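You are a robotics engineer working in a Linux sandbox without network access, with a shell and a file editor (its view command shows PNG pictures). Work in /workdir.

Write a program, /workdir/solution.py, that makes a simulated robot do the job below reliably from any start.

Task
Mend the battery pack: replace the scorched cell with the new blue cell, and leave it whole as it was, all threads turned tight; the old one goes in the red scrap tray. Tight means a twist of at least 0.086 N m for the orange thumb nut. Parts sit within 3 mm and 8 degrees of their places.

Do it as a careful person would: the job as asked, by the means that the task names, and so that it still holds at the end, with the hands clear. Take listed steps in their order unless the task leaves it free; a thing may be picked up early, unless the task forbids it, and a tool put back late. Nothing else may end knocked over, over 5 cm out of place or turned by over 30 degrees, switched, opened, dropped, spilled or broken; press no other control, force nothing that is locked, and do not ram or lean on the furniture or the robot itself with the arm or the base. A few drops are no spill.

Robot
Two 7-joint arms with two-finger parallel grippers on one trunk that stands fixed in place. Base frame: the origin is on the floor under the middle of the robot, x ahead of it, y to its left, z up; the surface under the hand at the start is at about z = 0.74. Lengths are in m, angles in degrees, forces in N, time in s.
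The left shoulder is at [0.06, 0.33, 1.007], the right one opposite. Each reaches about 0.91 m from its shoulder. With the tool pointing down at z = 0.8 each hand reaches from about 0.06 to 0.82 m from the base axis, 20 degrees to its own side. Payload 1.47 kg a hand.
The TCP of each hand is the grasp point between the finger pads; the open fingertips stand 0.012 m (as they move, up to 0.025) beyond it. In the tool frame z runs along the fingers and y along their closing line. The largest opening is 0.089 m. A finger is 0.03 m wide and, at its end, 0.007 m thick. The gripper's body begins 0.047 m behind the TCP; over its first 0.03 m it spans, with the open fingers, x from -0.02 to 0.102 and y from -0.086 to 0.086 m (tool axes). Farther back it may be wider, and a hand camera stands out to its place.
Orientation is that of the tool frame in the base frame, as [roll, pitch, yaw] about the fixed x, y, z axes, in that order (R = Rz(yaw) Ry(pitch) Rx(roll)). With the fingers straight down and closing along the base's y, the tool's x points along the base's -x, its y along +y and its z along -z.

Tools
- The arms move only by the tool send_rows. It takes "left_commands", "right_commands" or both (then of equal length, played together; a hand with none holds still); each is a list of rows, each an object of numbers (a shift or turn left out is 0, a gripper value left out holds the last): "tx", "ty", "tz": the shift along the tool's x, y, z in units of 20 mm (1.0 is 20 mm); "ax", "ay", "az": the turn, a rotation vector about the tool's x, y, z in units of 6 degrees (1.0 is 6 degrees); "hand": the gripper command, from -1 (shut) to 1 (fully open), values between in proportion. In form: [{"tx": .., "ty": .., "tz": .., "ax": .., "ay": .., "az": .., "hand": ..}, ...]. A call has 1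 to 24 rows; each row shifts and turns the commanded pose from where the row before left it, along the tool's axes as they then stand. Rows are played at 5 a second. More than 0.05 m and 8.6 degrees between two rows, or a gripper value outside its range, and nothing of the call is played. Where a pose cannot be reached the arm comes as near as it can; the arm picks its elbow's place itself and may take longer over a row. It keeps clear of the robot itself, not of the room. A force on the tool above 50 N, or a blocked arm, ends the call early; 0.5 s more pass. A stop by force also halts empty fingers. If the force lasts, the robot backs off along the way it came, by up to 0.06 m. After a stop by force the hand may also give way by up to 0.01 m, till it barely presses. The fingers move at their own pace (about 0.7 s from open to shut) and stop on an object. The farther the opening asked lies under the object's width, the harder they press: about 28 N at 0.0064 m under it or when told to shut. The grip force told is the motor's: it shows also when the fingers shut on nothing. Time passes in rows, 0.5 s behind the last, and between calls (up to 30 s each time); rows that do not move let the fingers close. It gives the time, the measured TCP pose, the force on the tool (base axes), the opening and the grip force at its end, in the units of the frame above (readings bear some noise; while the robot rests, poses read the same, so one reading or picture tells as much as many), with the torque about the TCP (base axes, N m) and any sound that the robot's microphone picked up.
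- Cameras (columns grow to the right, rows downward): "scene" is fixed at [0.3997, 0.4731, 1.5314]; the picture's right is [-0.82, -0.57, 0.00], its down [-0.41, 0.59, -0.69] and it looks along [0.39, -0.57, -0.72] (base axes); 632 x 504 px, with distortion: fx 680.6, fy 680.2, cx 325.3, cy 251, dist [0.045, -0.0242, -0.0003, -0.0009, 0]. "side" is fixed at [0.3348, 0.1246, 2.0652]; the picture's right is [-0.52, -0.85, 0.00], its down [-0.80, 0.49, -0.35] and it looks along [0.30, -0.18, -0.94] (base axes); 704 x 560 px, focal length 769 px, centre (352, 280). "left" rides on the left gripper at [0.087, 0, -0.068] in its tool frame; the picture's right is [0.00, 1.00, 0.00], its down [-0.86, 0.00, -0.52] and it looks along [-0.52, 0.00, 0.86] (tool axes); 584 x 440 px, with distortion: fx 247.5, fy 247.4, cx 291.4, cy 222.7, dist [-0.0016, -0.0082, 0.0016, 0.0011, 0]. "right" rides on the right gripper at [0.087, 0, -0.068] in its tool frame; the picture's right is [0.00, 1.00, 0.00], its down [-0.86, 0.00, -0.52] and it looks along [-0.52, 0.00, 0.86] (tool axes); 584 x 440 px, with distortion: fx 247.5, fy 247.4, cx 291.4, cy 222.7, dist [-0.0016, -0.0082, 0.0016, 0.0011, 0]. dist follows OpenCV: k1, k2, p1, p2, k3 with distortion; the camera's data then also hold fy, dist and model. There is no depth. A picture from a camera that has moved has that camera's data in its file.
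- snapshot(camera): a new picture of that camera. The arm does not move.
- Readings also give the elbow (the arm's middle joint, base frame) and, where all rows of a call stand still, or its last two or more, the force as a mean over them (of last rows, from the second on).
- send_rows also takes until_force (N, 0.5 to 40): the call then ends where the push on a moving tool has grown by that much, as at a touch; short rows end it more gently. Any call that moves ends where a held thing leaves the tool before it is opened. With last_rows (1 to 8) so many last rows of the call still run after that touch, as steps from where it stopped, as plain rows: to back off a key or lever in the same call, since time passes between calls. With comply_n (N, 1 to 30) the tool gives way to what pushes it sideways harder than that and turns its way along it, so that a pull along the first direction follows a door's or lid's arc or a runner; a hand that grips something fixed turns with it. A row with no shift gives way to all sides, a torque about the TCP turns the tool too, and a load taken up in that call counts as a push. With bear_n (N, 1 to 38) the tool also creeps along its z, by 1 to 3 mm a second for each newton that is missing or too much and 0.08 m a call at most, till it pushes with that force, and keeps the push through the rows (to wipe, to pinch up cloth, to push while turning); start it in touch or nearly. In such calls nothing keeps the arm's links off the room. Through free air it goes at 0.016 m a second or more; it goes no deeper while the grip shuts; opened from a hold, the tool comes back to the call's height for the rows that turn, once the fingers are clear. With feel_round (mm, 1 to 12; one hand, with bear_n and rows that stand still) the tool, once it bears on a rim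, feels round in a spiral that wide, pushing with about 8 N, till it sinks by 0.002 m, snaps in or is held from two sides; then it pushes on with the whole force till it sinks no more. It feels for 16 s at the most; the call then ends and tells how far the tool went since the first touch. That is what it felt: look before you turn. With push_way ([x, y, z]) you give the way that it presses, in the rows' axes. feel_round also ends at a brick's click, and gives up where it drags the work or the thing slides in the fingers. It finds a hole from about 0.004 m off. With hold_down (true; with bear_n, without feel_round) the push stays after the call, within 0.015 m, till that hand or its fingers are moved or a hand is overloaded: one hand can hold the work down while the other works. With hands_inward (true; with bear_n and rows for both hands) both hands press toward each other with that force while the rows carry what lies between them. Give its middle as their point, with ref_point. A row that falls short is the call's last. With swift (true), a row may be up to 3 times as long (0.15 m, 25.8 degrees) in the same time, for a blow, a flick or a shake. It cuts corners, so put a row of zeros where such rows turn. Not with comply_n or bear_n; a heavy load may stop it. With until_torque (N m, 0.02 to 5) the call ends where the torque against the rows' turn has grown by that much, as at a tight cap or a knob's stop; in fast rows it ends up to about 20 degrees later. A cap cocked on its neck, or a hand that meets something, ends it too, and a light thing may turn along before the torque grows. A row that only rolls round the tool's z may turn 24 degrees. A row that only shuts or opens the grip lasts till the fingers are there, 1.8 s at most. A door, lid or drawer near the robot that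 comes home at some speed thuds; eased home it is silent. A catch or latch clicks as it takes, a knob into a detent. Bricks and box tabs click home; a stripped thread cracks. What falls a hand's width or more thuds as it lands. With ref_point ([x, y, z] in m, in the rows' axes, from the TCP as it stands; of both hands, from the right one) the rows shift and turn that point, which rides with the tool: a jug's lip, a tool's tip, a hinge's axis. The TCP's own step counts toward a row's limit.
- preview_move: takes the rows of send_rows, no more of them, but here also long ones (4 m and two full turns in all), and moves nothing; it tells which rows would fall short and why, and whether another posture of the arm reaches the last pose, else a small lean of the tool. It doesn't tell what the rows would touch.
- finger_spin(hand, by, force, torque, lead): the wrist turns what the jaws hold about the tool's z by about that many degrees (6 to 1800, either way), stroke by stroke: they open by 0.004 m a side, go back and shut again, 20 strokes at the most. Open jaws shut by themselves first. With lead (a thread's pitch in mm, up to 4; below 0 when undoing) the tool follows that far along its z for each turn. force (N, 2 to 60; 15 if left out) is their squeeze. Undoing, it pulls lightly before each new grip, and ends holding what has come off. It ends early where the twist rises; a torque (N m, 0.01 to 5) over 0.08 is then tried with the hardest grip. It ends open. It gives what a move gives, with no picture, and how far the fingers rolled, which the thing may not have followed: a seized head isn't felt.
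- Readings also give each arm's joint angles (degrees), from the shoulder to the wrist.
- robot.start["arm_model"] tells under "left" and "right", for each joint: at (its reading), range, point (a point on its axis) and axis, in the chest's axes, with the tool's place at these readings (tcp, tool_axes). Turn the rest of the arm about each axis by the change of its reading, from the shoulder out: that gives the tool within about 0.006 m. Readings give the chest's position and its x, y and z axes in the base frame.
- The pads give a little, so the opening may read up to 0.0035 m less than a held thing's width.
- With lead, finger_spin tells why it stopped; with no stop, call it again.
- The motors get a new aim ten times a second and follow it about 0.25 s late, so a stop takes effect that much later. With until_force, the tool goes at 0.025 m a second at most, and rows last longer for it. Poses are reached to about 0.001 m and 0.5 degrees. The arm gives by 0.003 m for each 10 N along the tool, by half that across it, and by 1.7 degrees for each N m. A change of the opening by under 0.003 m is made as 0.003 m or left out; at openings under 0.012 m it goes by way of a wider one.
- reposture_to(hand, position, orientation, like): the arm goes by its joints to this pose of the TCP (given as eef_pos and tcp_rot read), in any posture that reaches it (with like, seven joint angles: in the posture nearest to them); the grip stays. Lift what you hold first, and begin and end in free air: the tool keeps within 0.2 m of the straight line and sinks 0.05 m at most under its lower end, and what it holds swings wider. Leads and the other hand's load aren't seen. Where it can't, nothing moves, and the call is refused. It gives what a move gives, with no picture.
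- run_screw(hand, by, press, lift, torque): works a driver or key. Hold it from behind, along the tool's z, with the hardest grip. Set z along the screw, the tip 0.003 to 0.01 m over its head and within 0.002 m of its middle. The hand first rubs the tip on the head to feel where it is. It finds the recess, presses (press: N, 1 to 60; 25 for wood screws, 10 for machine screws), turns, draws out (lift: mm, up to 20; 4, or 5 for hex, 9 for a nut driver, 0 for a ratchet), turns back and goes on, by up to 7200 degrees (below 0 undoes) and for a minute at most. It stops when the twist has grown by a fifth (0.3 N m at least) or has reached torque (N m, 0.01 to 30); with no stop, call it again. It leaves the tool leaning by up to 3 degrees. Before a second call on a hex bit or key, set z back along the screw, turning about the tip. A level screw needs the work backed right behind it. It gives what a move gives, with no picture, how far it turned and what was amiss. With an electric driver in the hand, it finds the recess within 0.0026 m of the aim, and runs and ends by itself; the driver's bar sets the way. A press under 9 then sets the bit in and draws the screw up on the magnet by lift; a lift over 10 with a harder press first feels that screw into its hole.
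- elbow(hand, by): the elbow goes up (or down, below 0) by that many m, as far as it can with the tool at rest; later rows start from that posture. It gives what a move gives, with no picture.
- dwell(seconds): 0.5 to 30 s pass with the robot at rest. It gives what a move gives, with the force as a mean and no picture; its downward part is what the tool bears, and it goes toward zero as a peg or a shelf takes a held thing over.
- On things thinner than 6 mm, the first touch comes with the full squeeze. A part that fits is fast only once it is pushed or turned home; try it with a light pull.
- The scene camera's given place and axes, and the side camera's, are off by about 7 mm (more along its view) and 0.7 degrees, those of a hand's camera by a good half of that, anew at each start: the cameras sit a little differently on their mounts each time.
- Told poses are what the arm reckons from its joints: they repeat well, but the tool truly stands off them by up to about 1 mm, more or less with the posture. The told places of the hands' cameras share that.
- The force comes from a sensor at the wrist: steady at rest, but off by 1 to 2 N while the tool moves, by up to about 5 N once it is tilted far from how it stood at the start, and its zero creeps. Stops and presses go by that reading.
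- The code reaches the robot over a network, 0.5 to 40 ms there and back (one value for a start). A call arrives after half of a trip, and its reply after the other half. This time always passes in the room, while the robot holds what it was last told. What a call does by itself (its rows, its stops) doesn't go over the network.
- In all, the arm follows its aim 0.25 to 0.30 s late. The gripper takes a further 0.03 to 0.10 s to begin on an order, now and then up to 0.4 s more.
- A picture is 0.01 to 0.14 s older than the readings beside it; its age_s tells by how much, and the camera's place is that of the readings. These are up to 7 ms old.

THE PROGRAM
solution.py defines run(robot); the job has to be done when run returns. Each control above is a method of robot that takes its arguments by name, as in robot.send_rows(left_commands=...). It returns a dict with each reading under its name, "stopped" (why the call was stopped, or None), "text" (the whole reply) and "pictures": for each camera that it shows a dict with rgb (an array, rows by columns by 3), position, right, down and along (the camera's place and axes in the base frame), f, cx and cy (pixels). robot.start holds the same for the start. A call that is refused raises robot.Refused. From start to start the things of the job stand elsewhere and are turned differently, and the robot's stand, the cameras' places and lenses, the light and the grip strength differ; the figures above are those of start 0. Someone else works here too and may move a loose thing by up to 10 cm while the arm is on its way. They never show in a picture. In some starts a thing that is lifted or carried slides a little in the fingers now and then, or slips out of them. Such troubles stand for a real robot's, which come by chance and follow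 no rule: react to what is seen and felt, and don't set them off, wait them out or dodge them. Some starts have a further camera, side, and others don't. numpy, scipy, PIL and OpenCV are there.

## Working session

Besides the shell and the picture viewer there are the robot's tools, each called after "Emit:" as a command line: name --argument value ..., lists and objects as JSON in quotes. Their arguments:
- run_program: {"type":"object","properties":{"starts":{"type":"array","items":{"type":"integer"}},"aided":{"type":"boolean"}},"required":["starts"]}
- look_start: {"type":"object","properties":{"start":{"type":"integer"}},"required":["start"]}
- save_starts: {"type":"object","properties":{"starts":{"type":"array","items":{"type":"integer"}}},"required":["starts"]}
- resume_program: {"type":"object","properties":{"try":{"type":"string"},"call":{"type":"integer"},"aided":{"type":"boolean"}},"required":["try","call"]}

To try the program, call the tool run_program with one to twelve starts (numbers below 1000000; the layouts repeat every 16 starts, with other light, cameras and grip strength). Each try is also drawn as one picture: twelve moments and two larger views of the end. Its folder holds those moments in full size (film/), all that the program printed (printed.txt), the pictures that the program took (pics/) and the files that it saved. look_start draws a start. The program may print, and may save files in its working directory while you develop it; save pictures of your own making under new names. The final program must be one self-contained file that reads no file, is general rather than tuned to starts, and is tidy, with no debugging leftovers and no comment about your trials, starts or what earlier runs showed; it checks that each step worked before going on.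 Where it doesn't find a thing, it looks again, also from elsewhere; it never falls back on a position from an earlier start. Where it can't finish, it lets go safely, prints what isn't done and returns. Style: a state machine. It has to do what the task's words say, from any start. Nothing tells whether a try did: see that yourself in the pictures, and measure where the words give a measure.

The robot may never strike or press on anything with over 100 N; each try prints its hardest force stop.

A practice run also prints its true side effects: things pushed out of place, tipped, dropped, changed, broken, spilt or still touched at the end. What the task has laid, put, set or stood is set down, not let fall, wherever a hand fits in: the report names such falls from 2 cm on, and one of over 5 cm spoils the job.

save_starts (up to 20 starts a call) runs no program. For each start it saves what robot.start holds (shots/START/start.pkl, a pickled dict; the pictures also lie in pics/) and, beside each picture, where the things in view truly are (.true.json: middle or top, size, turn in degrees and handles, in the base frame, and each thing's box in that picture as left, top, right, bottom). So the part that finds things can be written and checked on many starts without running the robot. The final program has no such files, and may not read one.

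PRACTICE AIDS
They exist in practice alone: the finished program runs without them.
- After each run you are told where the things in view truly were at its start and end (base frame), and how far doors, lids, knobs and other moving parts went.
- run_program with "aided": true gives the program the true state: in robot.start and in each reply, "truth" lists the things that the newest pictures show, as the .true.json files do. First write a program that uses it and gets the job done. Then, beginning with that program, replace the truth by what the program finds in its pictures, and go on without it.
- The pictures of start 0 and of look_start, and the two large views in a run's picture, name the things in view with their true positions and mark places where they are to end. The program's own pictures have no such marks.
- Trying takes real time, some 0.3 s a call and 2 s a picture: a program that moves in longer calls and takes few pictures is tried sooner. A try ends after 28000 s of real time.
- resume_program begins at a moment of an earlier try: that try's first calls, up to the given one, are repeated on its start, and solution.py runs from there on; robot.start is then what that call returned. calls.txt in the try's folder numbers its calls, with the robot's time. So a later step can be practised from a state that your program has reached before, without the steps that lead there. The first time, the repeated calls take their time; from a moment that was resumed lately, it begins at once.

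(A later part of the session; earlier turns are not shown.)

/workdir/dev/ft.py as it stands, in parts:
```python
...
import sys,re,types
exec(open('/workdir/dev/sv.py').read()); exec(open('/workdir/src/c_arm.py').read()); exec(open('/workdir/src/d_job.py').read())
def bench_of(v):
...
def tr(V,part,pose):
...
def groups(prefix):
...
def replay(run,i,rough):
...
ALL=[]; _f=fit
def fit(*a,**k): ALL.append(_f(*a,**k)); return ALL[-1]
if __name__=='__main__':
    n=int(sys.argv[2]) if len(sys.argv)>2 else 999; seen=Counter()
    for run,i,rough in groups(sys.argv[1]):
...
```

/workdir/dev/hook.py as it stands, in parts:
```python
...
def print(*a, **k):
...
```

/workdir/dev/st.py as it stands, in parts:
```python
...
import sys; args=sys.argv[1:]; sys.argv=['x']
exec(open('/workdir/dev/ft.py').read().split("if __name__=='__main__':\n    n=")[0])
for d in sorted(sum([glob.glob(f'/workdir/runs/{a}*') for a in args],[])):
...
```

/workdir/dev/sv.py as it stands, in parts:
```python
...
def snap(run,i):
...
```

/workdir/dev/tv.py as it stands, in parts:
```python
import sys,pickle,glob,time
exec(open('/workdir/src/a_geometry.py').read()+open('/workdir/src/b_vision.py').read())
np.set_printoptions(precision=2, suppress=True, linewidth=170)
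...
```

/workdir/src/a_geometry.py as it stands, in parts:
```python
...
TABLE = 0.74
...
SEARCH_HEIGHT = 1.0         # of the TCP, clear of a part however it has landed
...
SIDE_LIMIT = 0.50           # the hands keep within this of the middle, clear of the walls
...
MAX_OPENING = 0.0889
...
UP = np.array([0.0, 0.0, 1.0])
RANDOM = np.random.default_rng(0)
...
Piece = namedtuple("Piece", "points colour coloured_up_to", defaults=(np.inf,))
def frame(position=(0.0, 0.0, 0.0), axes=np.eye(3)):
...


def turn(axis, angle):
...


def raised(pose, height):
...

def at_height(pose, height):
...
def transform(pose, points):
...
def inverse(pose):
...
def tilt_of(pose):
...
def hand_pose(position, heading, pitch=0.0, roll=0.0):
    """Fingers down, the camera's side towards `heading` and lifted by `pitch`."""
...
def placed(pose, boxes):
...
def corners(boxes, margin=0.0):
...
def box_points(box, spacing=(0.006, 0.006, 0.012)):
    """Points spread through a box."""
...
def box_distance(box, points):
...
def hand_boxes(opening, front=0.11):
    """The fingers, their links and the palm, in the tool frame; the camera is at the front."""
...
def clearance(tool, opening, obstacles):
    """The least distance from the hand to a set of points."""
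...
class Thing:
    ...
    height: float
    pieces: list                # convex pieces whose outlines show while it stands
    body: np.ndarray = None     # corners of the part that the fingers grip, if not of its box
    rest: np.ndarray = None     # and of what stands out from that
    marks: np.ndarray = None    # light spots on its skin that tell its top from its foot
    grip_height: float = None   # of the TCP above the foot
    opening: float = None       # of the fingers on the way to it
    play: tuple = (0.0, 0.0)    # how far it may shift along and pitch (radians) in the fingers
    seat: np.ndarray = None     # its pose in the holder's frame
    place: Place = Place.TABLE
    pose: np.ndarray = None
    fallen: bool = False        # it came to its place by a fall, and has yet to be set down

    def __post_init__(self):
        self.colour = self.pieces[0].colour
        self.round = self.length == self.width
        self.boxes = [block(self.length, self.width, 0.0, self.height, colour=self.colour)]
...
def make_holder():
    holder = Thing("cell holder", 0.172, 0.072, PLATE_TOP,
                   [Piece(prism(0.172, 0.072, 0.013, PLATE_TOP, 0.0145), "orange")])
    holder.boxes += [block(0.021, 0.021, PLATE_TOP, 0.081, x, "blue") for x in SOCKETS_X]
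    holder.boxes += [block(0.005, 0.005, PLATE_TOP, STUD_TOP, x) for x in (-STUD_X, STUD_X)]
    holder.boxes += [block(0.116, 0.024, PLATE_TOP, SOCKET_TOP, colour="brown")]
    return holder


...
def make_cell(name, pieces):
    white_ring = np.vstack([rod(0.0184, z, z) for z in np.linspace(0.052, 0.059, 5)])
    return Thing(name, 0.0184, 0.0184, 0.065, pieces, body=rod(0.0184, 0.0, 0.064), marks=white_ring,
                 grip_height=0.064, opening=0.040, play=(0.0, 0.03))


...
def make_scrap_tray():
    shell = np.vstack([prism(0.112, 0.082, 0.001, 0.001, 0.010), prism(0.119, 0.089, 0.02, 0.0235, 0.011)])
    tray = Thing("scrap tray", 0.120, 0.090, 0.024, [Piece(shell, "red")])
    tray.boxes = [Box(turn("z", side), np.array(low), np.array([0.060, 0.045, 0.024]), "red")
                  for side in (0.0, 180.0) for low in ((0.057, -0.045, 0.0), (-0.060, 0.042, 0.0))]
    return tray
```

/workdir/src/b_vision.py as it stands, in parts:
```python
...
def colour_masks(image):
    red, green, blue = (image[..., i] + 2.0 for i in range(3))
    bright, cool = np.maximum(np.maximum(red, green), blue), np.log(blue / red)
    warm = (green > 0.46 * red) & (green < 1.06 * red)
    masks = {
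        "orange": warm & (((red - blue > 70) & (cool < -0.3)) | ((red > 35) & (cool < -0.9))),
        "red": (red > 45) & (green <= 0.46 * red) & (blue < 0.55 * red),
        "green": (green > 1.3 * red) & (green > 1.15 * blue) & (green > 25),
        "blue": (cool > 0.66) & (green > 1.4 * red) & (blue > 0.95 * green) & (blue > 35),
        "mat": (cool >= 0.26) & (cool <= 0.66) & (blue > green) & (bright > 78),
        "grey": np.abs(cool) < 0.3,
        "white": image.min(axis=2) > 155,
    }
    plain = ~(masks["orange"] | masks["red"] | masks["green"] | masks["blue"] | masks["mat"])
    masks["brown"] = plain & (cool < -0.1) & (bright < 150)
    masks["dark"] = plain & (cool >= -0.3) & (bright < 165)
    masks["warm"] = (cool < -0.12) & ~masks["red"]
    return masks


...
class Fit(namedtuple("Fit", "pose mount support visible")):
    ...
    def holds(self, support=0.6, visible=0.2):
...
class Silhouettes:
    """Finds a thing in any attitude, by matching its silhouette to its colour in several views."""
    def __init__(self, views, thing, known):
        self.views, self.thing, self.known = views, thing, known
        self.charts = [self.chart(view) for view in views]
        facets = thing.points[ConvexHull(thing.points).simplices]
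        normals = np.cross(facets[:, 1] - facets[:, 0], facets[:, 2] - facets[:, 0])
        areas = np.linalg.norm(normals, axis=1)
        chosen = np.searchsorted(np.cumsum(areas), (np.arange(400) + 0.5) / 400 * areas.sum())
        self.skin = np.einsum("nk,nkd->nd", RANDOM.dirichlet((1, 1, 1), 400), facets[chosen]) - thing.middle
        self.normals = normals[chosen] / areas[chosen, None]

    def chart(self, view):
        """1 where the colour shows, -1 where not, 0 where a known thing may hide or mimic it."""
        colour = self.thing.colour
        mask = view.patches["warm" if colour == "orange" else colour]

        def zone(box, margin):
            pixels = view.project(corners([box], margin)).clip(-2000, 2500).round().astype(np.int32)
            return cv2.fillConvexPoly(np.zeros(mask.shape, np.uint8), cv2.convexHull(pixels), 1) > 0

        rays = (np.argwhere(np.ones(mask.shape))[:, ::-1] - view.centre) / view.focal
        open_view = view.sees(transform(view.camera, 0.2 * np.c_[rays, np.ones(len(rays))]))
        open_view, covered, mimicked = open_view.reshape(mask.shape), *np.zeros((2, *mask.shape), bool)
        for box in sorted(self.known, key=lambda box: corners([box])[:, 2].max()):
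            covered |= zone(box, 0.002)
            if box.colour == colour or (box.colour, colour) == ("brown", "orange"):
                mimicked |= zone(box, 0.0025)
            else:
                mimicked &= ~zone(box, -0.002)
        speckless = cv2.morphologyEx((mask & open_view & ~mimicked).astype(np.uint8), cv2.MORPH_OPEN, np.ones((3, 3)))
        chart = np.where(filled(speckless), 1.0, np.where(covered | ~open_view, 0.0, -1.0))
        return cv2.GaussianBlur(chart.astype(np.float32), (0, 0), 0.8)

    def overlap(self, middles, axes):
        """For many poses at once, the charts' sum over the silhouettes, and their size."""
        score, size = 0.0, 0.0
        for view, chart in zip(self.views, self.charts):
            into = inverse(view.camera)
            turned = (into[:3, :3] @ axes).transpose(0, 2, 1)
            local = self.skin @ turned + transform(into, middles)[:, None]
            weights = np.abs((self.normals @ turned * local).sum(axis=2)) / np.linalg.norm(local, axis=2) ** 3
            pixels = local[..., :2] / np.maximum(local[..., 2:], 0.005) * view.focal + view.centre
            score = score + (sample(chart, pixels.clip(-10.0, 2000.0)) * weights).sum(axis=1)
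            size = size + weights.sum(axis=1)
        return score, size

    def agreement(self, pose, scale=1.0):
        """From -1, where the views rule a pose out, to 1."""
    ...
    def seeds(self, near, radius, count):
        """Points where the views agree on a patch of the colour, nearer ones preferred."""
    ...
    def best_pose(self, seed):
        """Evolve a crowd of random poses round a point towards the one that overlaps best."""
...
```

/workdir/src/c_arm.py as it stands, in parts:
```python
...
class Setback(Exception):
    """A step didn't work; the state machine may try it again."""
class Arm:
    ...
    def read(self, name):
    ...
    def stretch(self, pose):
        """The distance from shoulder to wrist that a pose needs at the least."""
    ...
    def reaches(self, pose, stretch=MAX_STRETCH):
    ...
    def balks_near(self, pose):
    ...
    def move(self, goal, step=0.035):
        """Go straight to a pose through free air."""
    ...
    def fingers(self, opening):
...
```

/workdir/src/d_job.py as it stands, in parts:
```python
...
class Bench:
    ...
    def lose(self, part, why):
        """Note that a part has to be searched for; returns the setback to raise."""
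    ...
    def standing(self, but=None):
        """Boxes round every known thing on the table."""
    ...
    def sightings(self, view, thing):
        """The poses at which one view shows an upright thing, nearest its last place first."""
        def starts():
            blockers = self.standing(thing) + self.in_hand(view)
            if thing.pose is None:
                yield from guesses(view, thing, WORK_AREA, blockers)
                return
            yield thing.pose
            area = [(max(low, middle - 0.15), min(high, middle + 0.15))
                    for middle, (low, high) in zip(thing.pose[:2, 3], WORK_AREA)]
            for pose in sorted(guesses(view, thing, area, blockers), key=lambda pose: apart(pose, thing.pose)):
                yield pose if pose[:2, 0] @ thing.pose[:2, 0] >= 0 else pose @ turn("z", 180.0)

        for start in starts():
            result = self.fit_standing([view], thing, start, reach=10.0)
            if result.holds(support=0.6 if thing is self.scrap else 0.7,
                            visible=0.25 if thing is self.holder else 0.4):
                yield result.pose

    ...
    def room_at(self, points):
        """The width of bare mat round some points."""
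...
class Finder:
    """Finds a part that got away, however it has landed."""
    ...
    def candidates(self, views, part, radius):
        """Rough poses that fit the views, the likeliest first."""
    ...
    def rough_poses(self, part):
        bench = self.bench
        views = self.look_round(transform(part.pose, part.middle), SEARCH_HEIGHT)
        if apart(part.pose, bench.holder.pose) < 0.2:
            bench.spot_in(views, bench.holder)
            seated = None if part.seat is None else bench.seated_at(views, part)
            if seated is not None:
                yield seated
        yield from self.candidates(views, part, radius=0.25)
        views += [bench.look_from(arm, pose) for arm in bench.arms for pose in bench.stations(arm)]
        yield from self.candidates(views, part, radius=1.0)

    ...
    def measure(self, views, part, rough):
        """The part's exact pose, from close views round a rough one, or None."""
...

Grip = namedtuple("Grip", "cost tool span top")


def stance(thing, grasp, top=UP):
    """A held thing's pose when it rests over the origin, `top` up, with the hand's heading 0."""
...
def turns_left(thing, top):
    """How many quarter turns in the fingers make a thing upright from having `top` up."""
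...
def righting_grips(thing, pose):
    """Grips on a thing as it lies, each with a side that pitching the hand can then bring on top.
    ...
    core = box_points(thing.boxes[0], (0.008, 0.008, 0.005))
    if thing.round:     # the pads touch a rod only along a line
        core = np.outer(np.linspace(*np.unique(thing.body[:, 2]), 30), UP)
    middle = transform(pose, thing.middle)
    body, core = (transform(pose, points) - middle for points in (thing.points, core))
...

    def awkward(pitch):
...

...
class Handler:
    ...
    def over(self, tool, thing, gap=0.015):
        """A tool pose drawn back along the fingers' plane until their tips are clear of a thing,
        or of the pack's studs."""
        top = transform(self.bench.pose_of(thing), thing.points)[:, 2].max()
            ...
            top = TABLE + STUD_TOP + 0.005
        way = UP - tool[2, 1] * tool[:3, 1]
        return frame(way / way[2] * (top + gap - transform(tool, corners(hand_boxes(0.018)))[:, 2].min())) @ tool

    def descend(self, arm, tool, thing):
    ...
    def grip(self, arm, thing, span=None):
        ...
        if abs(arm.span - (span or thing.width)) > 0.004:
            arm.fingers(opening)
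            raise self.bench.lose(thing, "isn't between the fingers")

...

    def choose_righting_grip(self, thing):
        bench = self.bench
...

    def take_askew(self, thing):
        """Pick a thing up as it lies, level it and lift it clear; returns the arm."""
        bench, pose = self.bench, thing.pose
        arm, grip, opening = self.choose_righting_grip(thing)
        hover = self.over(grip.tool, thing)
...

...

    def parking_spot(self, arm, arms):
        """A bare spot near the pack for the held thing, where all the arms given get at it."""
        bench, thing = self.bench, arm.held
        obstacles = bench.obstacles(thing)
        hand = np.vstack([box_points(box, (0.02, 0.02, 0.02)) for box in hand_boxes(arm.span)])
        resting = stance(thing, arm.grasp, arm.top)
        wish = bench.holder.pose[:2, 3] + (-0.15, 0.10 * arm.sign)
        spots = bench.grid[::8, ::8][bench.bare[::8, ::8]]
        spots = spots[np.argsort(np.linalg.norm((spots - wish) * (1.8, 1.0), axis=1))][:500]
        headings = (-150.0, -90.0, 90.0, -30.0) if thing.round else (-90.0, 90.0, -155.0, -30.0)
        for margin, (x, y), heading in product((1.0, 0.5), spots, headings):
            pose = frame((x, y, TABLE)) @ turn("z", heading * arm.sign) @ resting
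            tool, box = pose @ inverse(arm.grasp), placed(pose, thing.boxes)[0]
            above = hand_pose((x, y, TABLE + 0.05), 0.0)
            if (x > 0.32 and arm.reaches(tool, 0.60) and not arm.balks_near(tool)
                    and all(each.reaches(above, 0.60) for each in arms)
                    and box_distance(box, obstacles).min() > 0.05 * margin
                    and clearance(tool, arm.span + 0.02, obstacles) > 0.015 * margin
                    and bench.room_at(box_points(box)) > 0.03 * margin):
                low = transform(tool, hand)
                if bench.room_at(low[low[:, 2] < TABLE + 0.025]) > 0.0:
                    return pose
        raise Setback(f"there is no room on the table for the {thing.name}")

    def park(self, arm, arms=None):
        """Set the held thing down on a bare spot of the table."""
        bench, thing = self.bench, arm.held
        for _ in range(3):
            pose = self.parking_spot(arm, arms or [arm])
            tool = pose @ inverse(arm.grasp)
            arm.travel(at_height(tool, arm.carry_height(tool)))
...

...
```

View /workdir/tmp/m.png

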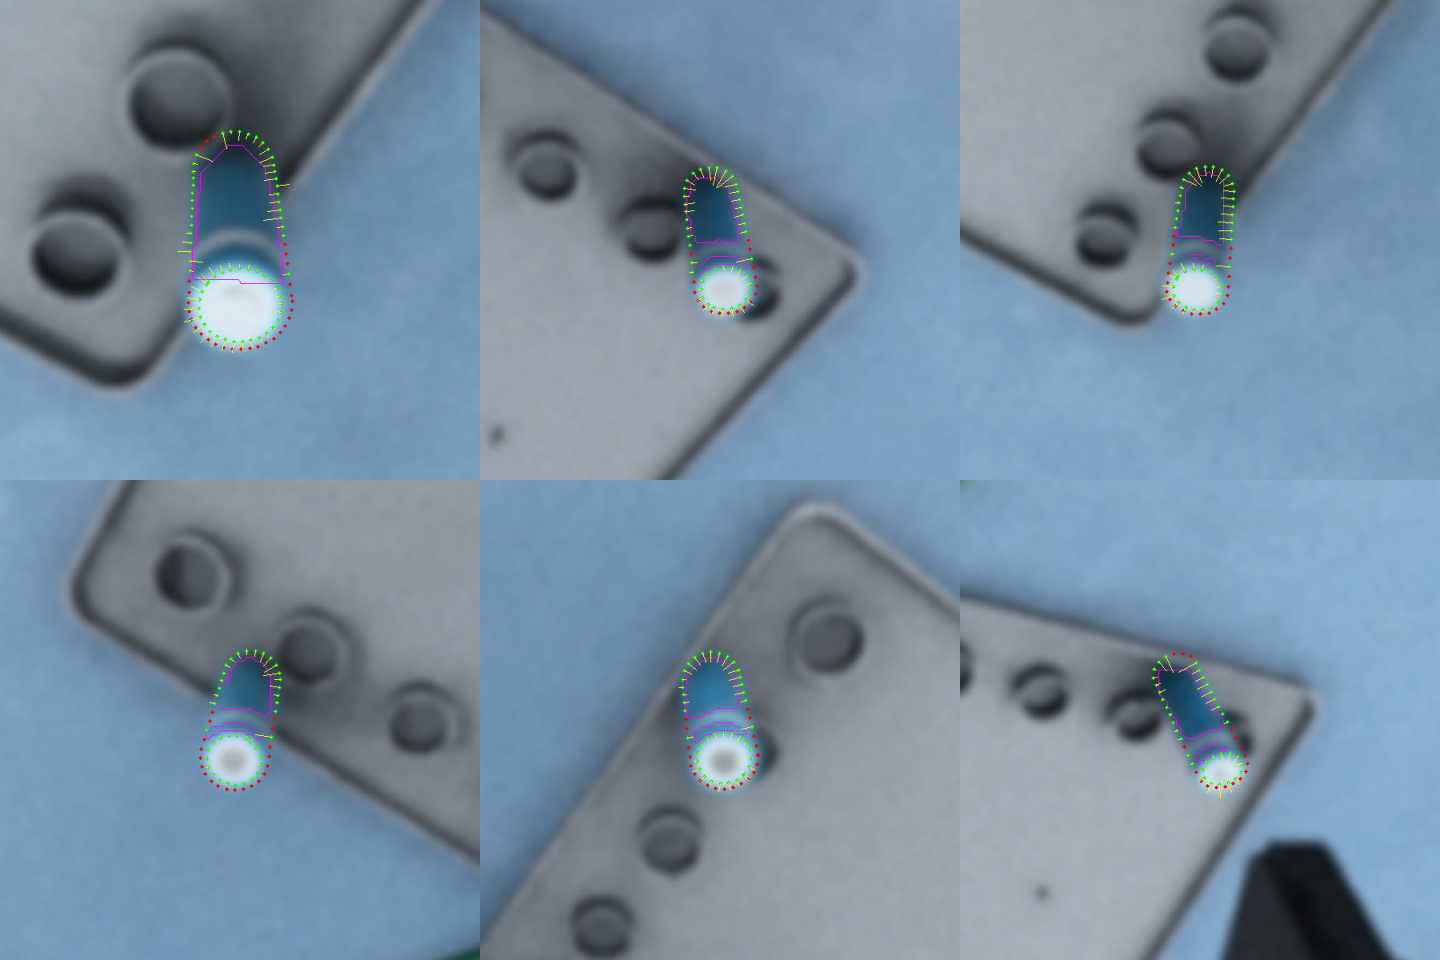

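```bash
cd /workdir; cat > dev/fs.py <<'E'
import re,glob,sys,numpy as np,collections
D=collections.defaultdict(list)
for f in sorted(sum([glob.glob(f'/workdir/runs/{a}*/log.txt') for a in sys.argv[1:]],[])):
    tag='';first=False
    for l in open(f):
        if 'SNAP' in l: tag=l.split()[3]; first=True
        m=re.match(r'   fit (.*) (\d) sup (\S+) vis (\S+) \[.*TRUE-ERR \[([^\]]*)\]',l)
        if m and first and ('close_in' in tag or 'set_down' in tag or 'view_pack' in tag):
            e=np.array([float(x) for x in m.group(5).split()]); first=False
            if np.hypot(*e[:2])<6: D[m.group(1),m.group(2),'set' if 'set_down' in tag else ''].append((float(m.group(3)),float(m.group(4)),np.hypot(*e[:2]),abs(e[2])))
np.set_printoptions(precision=2,suppress=True)
for k,v in sorted(D.items()):
    v=np.array(v); print(k,len(v),'low sup',np.sort(v[:,0])[:5],'low vis',np.sort(v[:,1])[:2],'err med %.1f'%np.median(v[:,2]),np.sort(v[:,2])[-3:],'dz>2: %d'%(v[:,3]>2).sum())
E
python dev/fs.py 025 026 028 029 030 031
```

```text
('cell holder', '1', '') 395 low sup [0.93 0.93 0.93 0.93 0.93] low vis [0.25 0.31] err med 0.8 [2.08 2.46 2.6 ] dz>2: 0
('cell holder', '2', '') 296 low sup [0.62 0.62 0.69 0.7  0.76] low vis [0.3  0.47] err med 0.7 [1.9  1.92 2.32] dz>2: 0
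('contact board', '1', '') 18 low sup [0.72 0.78 0.82 0.84 0.87] low vis [1. 1.] err med 0.4 [0.97 1.01 1.23] dz>2: 0
('contact board', '1', 'set') 11 low sup [0.91 0.95 0.98 0.99 0.99] low vis [1. 1.] err med 0.5 [0.6  1.1  1.12] dz>2: 0
('contact board', '2', '') 17 low sup [0.74 0.79 0.84 0.85 0.85] low vis [1. 1.] err med 0.5 [0.83 0.88 1.09] dz>2: 0
('cover', '1', '') 15 low sup [0.91 0.91 0.92 0.94 0.97] low vis [0.93 0.93] err med 0.6 [1.17 1.25 1.29] dz>2: 0
('cover', '1', 'set') 12 low sup [0.84 0.84 0.84 0.85 0.86] low vis [1. 1.] err med 0.6 [1.02 1.22 1.37] dz>2: 0
('cover', '2', '') 15 low sup [0.86 0.88 0.88 0.9  0.9 ] low vis [1. 1.] err med 0.6 [1.11 1.22 1.25] dz>2: 0
('new cell', '1', '') 20 low sup [0.59 0.72 0.88 0.89 0.93] low vis [1. 1.] err med 1.2 [2.69 3.02 3.23] dz>2: 8
('new cell', '1', 'set') 1 low sup [1.] low vis [1.] err med 0.0 [0.01] dz>2: 0
('new cell', '2', '') 19 low sup [0.78 0.84 0.84 0.89 0.91] low vis [1. 1.] err med 0.7 [1.1  1.34 1.37] dz>2: 0
('scorched cell', '1', 'set') 10 low sup [0.91 0.93 0.97 0.97 0.98] low vis [1. 1.] err med 0.7 [0.8  0.82 1.18] dz>2: 0
('scrap tray', '1', '') 19 low sup [0.94 0.96 0.97 0.97 0.98] low vis [0.88 0.89] err med 1.1 [1.56 1.79 2.33] dz>2: 0
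('scrap tray', '2', '') 19 low sup [0.65 0.77 0.79 0.8  0.8 ] low vis [0.88 0.89] err med 0.9 [1.44 1.68 2.2 ] dz>2: 0
('thumb nut', '1', '') 169 low sup [0.34 0.34 0.37 0.37 0.37] low vis [1. 1.] err med 2.3 [5.79 5.8  5.87] dz>2: 0
('thumb nut', '1', 'set') 28 low sup [0.91 0.91 0.95 0.96 0.96] low vis [1. 1.] err med 0.6 [0.95 1.07 1.13] dz>2: 0
('thumb nut', '2', '') 28 low sup [0.68 0.71 0.74 0.74 0.74] low vis [1. 1.] err med 0.5 [1.11 1.14 1.52] dz>2: 0
```

```bash
cd /workdir; python - <<'E'
p='src/a_geometry.py'; s=open(p).read()
s=s.replace('''    seat: np.ndarray = None     # its pose''','''    clarity: tuple = (0.7, 0.4)  # the support and the visible share at which a fit counts as a sighting
    seat: np.ndarray = None     # its pose''')
s=s.replace('''0.0145), "orange")])
    holder.boxes''','''0.0145), "orange")], clarity=(0.7, 0.25))
    holder.boxes''')
s=s.replace('''opening=0.040, play=(0.0, 0.03))''','''opening=0.040, play=(0.0, 0.03), clarity=(0.55, 0.4))''')
s=s.replace('''[Piece(shell, "red")])''','''[Piece(shell, "red")], clarity=(0.6, 0.4))''')
s=s.replace('''    if thing.round:
        return [Piece(thing.body, thing.colour)]
''','''    if tilt_of(pose) < 25.0:
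        return thing.pieces
    if thing.round:
        return [Piece(thing.body, thing.colour)]
''')
open(p,'w').write(s)

p='src/b_vision.py'; s=open(p).read()
old=s[s.index("        facets = thing.points[ConvexHull"):s.index("    def chart(self")]
new='''        hull = ConvexHull(thing.points)
        facets, normals = thing.points[hull.simplices], hull.equations[:, :3]
        areas = np.linalg.norm(np.cross(facets[:, 1] - facets[:, 0], facets[:, 2] - facets[:, 0]), axis=1)
        if thing.colour == "blue":      # its ends are bare metal
            areas *= np.abs(normals[:, 2]) < 0.9
        chosen = np.searchsorted(np.cumsum(areas), (np.arange(500) + 0.5) / 500 * areas.sum())
        self.skin = np.einsum("nk,nkd->nd", RANDOM.dirichlet((1, 1, 1), 500), facets[chosen]) - thing.middle
        self.normals = normals[chosen]

'''
s=s.replace(old,new)
s=s.replace('''            weights = np.abs((self.normals @ turned * local).sum(axis=2)) / np.linalg.norm(local, axis=2) ** 3
''','''            weights = -(self.normals @ turned * local).sum(axis=2).clip(None, 0.0) / np.linalg.norm(local, axis=2) ** 3
''')
open(p,'w').write(s)

p='src/d_job.py'; s=open(p).read()
s=s.replace('''            if result.holds(support=0.6 if thing is self.scrap else 0.7,
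                            visible=0.25 if thing is self.holder else 0.4):
''','''            if result.holds(*thing.clarity):
''')
# upright sightings first
s=s.replace('''        yield from self.candidates(views, part, radius=0.25)
''','''        yield from self.candidates(views, part, radius=0.25)
''')

old=s[s.index("    def choose_righting_grip"):s.index("    def take_askew")]
new='''    def arm_for(self, tool, opening, obstacles):
        """The arm that best gets its open fingers to a pose that may be far from upright, or None."""
        arms = [arm for arm in self.bench.arms
                if arm.reaches(tool) and arm.reaches(at_height(tool, SEARCH_HEIGHT), 1.0)]
        if (arms and np.abs(transform(tool, corners(hand_boxes(opening)))[:, 1]).max() < SIDE_LIMIT
                and all(clearance(drawn_back(tool, rise), opening, obstacles) > 0.002
                        for rise in (0.0, 0.02, 0.04, 0.07))):
            return min(arms, key=lambda arm: arm.stretch(tool) + arm.balks_near(tool))
        return None

    def choose_righting_grip(self, thing):
        obstacles = self.bench.obstacles(thing)
        for grip in sorted(righting_grips(thing, thing.pose), key=lambda grip: grip.cost):
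            arm = self.arm_for(grip.tool, grip.opening, obstacles)
            if arm is not None:
                return arm, grip
        thing.fallen = False
        raise self.bench.lose(thing, "lies where no hand can get at it")

'''
s=s.replace(old,new)
s=s.replace("        arm, grip, opening = self.choose_righting_grip(thing)","        arm, grip = self.choose_righting_grip(thing)")
s=s.replace("        arm.fingers(opening)\n        arm.move(hover, step=0.025)","        arm.fingers(grip.opening)\n        arm.move(hover, step=0.025)")
s=s.replace('''Grip = namedtuple("Grip", "cost tool span top")
''','''class Grip(namedtuple("Grip", "cost tool span top")):
    """A tool pose at which the fingers span a thing, and the side to have on top afterwards."""

    @property
    def opening(self):
        return min(self.span + 0.012, MAX_OPENING)


def drawn_back(tool, rise):
    """A tool pose lifted in the plane of the fingers, so that they slide past what they span."""
    way = UP - tool[2, 1] * tool[:3, 1]
    return frame(rise * way / way[2]) @ tool
''')
s=s.replace('''        """A tool pose drawn back along the fingers' plane until their tips are clear of a thing,
        or of the pack's studs."""''','''        """A tool pose drawn back until the fingertips are clear of a thing, or of the pack's studs."""''')
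s=s.replace('''        way = UP - tool[2, 1] * tool[:3, 1]
        return frame(way / way[2] * (top + gap - transform(tool, corners(hand_boxes(0.018)))[:, 2].min())) @ tool
''','''        return drawn_back(tool, top + gap - transform(tool, corners(hand_boxes(0.018)))[:, 2].min())
''')
old=s[s.index("    def parking_spot"):s.index("    def park(self")]
new='''    def parking_spot(self, arm, arms):
        """A bare spot near the pack for the held thing, where all the arms given get at it and,
        if it isn't upright yet, where there is room to turn it further."""
        bench, thing = self.bench, arm.held
        obstacles = bench.obstacles(thing)
        hand = np.vstack([box_points(box, (0.02, 0.02, 0.02)) for box in hand_boxes(arm.span)])
        resting, turns = raised(stance(thing, arm.grasp, arm.top), TABLE), turns_left(thing, arm.top)
        grips = sorted(righting_grips(thing, resting), key=lambda grip: grip.cost) if turns else []
        grips = [grip for grip in grips if turns_left(thing, grip.top) < turns][:40:3]
        wish = bench.holder.pose[:2, 3] + (-0.15, 0.10 * arm.sign)
        spots = bench.grid[::8, ::8][bench.bare[::8, ::8]]
        spots = spots[np.argsort(np.linalg.norm((spots - wish) * (1.8, 1.0), axis=1))][:500]
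        headings = (-150.0, -90.0, 90.0, -30.0) if thing.round else (-90.0, 90.0, -155.0, -30.0)
        for margin, (x, y), heading in product((1.0, 0.5), spots, headings):
            spot = frame((x, y, 0.0)) @ turn("z", heading * arm.sign)
            pose, above = spot @ resting, hand_pose((x, y, TABLE + 0.05), 0.0)
            tool, box = pose @ inverse(arm.grasp), placed(pose, thing.boxes)[0]
            low = transform(tool, hand)
            if (x > 0.32 and arm.reaches(tool, 0.60) and not arm.balks_near(tool)
                    and all(each.reaches(above, 0.60) for each in arms)
                    and box_distance(box, obstacles).min() > 0.05 * margin
                    and clearance(tool, arm.span + 0.02, obstacles) > 0.015 * margin
                    and bench.room_at(box_points(box)) > 0.03 * margin
                    and bench.room_at(low[low[:, 2] < TABLE + 0.025]) > 0.0
                    and (not grips or any(self.arm_for(spot @ grip.tool, grip.opening + 0.01, obstacles)
                                          for grip in grips))):
                return pose
        raise Setback(f"there is no room on the table for the {thing.name}")

'''
s=s.replace(old,new)
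open(p,'w').write(s)
E
cat > tmp/a.py <<'E'
import sys; sys.argv=['x']
exec(open('/workdir/dev/ft.py').read().split("if __name__=='__main__':\n    n=")[0])
for run,i,rough in list(groups('031_start29'))[-8:-6]+[g for g in groups('031_start28')][-16:-12]+list(groups('031_start30'))[-4:]+list(groups('028_start21'))[:2]+list(groups('028_start17'))[4:6]+list(groups('027_start22'))[:2]:
    V,b,part,P=replay(run,i,rough)
    if run=='031_start29' and P is not None:
        P2=Finder(b).measure(V,part,P); print('   ->',None if P2 is None else tr(V,part,P2))
E
python tmp/a.py | sed -E 's/ +/ /g'
```

```text
start29 83 new cell rough 4s
start29 95 new cell rough 4s
start28 88 new cell rough err [-0.3 0.9 1.5] tilt 90/90 a0.88 g0.03 | err [-0.4 0.8 1.4] tilt 90/90 a0.88 g0.04 5s
start28 92 new cell CLOSE ASKEW err [-0.7 -0.6 0.2] tilt 90/90 a0.84 5 55 50 53 49 53 50 51 7s
start28 99 new cell rough err [-0.9 -0.5 3. ] tilt 92/90 a0.94 g0.04 | err [-0.9 -0.6 3. ] tilt 91/90 a0.94 g0.04 6s
start28 103 new cell close(nothing there) None 0 0 0 4s
start30 100 new cell rough err [ 0.8 -0.9 2.3] tilt 90/90 a0.85 g0.04 | err [ 0.4 -0.7 1.7] tilt 92/90 a0.86 g0.03 5s
start30 104 new cell CLOSE ASKEW err [-0. 0.3 0.2] tilt 90/90 a0.84 1 59 60 63 56 56 60 62 7s
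start30 130 thumb nut rough err [ 1. -0.3 9.5] tilt 172/0 a0.89 g-0.02 | err [104.3 -47.8 16.6] tilt 123/0 a0.64 g0.47 8s
start30 134 thumb nut CLOSE TABLE err [ 0.3 0.1 -0.3] tilt 0/0 a0.92 80 77 2s
start21 31 cover rough err [ 0.4 -0.5 17.4] tilt 128/78 a0.89 g0.13 | err [ 1.4 -0.1 18.1] tilt 122/78 a0.89 g0.14 8s
start21 35 cover CLOSE ASKEW err [ 0.4 -0.9 0.7] tilt 78/78 a0.97 8 27 16 94 94 49 6s
start17 51 contact board rough err [0.1 0. 3.3] tilt 171/0 a0.83 g-0.11 | err [ 0.5 -0.3 2.8] tilt 177/0 a0.82 g-0.12 5s
start17 55 contact board CLOSE TABLE err [-0.3 0.5 0.1] tilt 0/0 a0.84 8 87 84 85 4s
start22 20 thumb nut rough err [-0.5 1. 2.1] tilt 72/90 a0.81 g0.03 | err [ 22.2 69.4 -49.1] tilt 110/0 a0.36 g0.21 8s
start22 24 thumb nut CLOSE ASKEW err [-0.1 0. -0. ] tilt 90/90 a0.86 40 86 89 80 4s
```

```bash
cd /workdir; cat > tmp/a.py <<'E'
import sys; sys.argv=['x']
exec(open('/workdir/dev/ft.py').read().split("if __name__=='__main__':\n    n=")[0])
V=[snap('031_start29',83+k) for k in range(4)]; b=bench_of(V[0]); part=b.new_cell
m=Silhouettes(V,part,b.standing(part)); T=frame((0.499,0.368,0.744))
print('agree at truth',m.agreement(T),[Silhouettes([v],part,b.standing(part)).agreement(T) for v in V])
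for s in m.seeds(part.pose[:3,3],0.25,4):
    p=m.best_pose(s); print(s,tr(V,part,p),m.agreement(p))
print([ (c>0).sum() for c in m.charts])
E
python tmp/a.py
```

```text
agree at truth -0.008977965790638835 [0.09806016105905924, -0.07624818413975938, -0.006118679471439951, 0.022613244847604585]
[0.5  0.37 0.75] err [  0.1   0.  -12.9] tilt 177/0 0.11257795389483169
[np.int64(156), np.int64(134), np.int64(125), np.int64(134)]
```

```bash
cd /workdir; python - <<'E'
p='src/b_vision.py'; s=open(p).read()
s=s.replace('''    masks["warm"] = (cool < -0.12) & ~masks["red"]
''','''    masks["warm"] = (cool < -0.12) & ~masks["red"]
    masks["bluish"] = cv2.dilate(masks["blue"].astype(np.uint8), np.ones((3, 3))) > 0
''')
s=s.replace('''        mask = view.patches["warm" if colour == "orange" else colour]
''','''        mask = view.patches[{"orange": "warm", "blue": "bluish"}.get(colour, colour)]
''')
open(p,'w').write(s)
E
python tmp/a.py; cat > tmp/b.py <<'E'
import sys; sys.argv=['x']
exec(open('/workdir/dev/ft.py').read().split("if __name__=='__main__':\n    n=")[0])
for run,i,rough in list(groups('031_start29'))[-8:-6]+[g for g in groups('031_start28')][-16:-13]+list(groups('031_start30'))[-4:-2]:
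    V,b,part,P=replay(run,i,rough)
    if run=='031_start29' and P is not None:
        ALL.clear(); P2=Finder(b).measure(V,part,P); print('   ->',None if P2 is None else tr(V,part,P2), [int(100*r.support) for r in ALL])
E
python tmp/b.py | sed -E 's/ +/ /g'
```

```text
agree at truth 0.7423232738529902 [0.760040399363358, 0.6156384289117235, 0.8118072639020172, 0.8344255147513389]
[0.5  0.37 0.78] err [ 0.4 -0.2  3.8] tilt 178/0 0.7759167383223676
[np.int64(309), np.int64(253), np.int64(425), np.int64(364)]
start29 83 new cell rough err [0.3 0.1 4.7] tilt 179/0 a0.72 g-0.07 3s
 -> err [0.6 0.1 0.5] tilt 0/0 [39, 80, 85, 79]
start29 95 new cell rough err [ 0. -0.5 3.9] tilt 179/0 a0.74 g-0.11 4s
 -> err [ 0.4 -0.1 1.7] tilt 0/0 [43, 76, 77, 63]
start28 88 new cell rough err [-0.2 0.7 4.6] tilt 88/90 a0.99 g0.24 | err [-0.3 0.8 4.8] tilt 87/90 a0.99 g0.26 6s
start28 92 new cell CLOSE ASKEW err [-0.7 -0.5 0.2] tilt 90/90 a1.00 5 50 52 50 52 53 49 52 7s
start28 99 new cell rough err [-0.6 0.8 5. ] tilt 94/90 a0.99 g0.23 | err [-0.5 0.9 4.9] tilt 95/90 a0.98 g0.24 7s
start30 100 new cell rough err [ 0.7 -0.7 4.5] tilt 86/90 a0.99 g0.37 | err [ 0.9 -1.1 4.6] tilt 93/90 a0.99 g0.38 7s
start30 104 new cell CLOSE ASKEW err [0. 0.3 0.2] tilt 90/90 a1.00 1 63 63 58 61 62 62 65 7s
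```

```bash
cd /workdir; ls; ls src dev tmp | head -100; cat build.sh; wc -l src/*.py
```

```text
build.sh
dev
pics
runs
shots
solution.py
src
start0
tmp
dev:
ba.py
ba2.py
col.py
drop.py
e1.py
e10.py
e11.py
e2.py
e3.py
e4.py
e5.py
e6.py
e7.py
e8.py
e9.py
fk.py
fo.py
fs.py
ft.py
held.py
hook.py
lg.sh
lib0.py
lib1.py
mont.py
ov.py
rec.sh
rg.py
st.py
sv.py
td.py
tl.py
tv.py
tw.py
v0.py
walls.py

src:
a_geometry.py
b_vision.py
c_arm.py
d_job.py
e_fsm.py

tmp:
a.png
a.py
b.py
ba_cam.pkl
ba_tool.pkl
c27.txt
c28.txt
g.py
m.png
m1.png
o1.py
s1.txt
s2.txt
sc0.png
sc1.png
sc2.png
sc3.png
src_before_recovery
src_ctx5
t.py
x.py
z.png
#!/bin/bash
cd /workdir
cat src/a_geometry.py src/b_vision.py src/c_arm.py src/d_job.py src/e_fsm.py > solution.py
[ "$1" = final ] || cat dev/hook.py "$@" >> solution.py
python -c "import ast;ast.parse(open('solution.py').read())" && wc -l solution.py
  297 src/a_geometry.py
  369 src/b_vision.py
  178 src/c_arm.py
  750 src/d_job.py
  298 src/e_fsm.py
 1892 total
```

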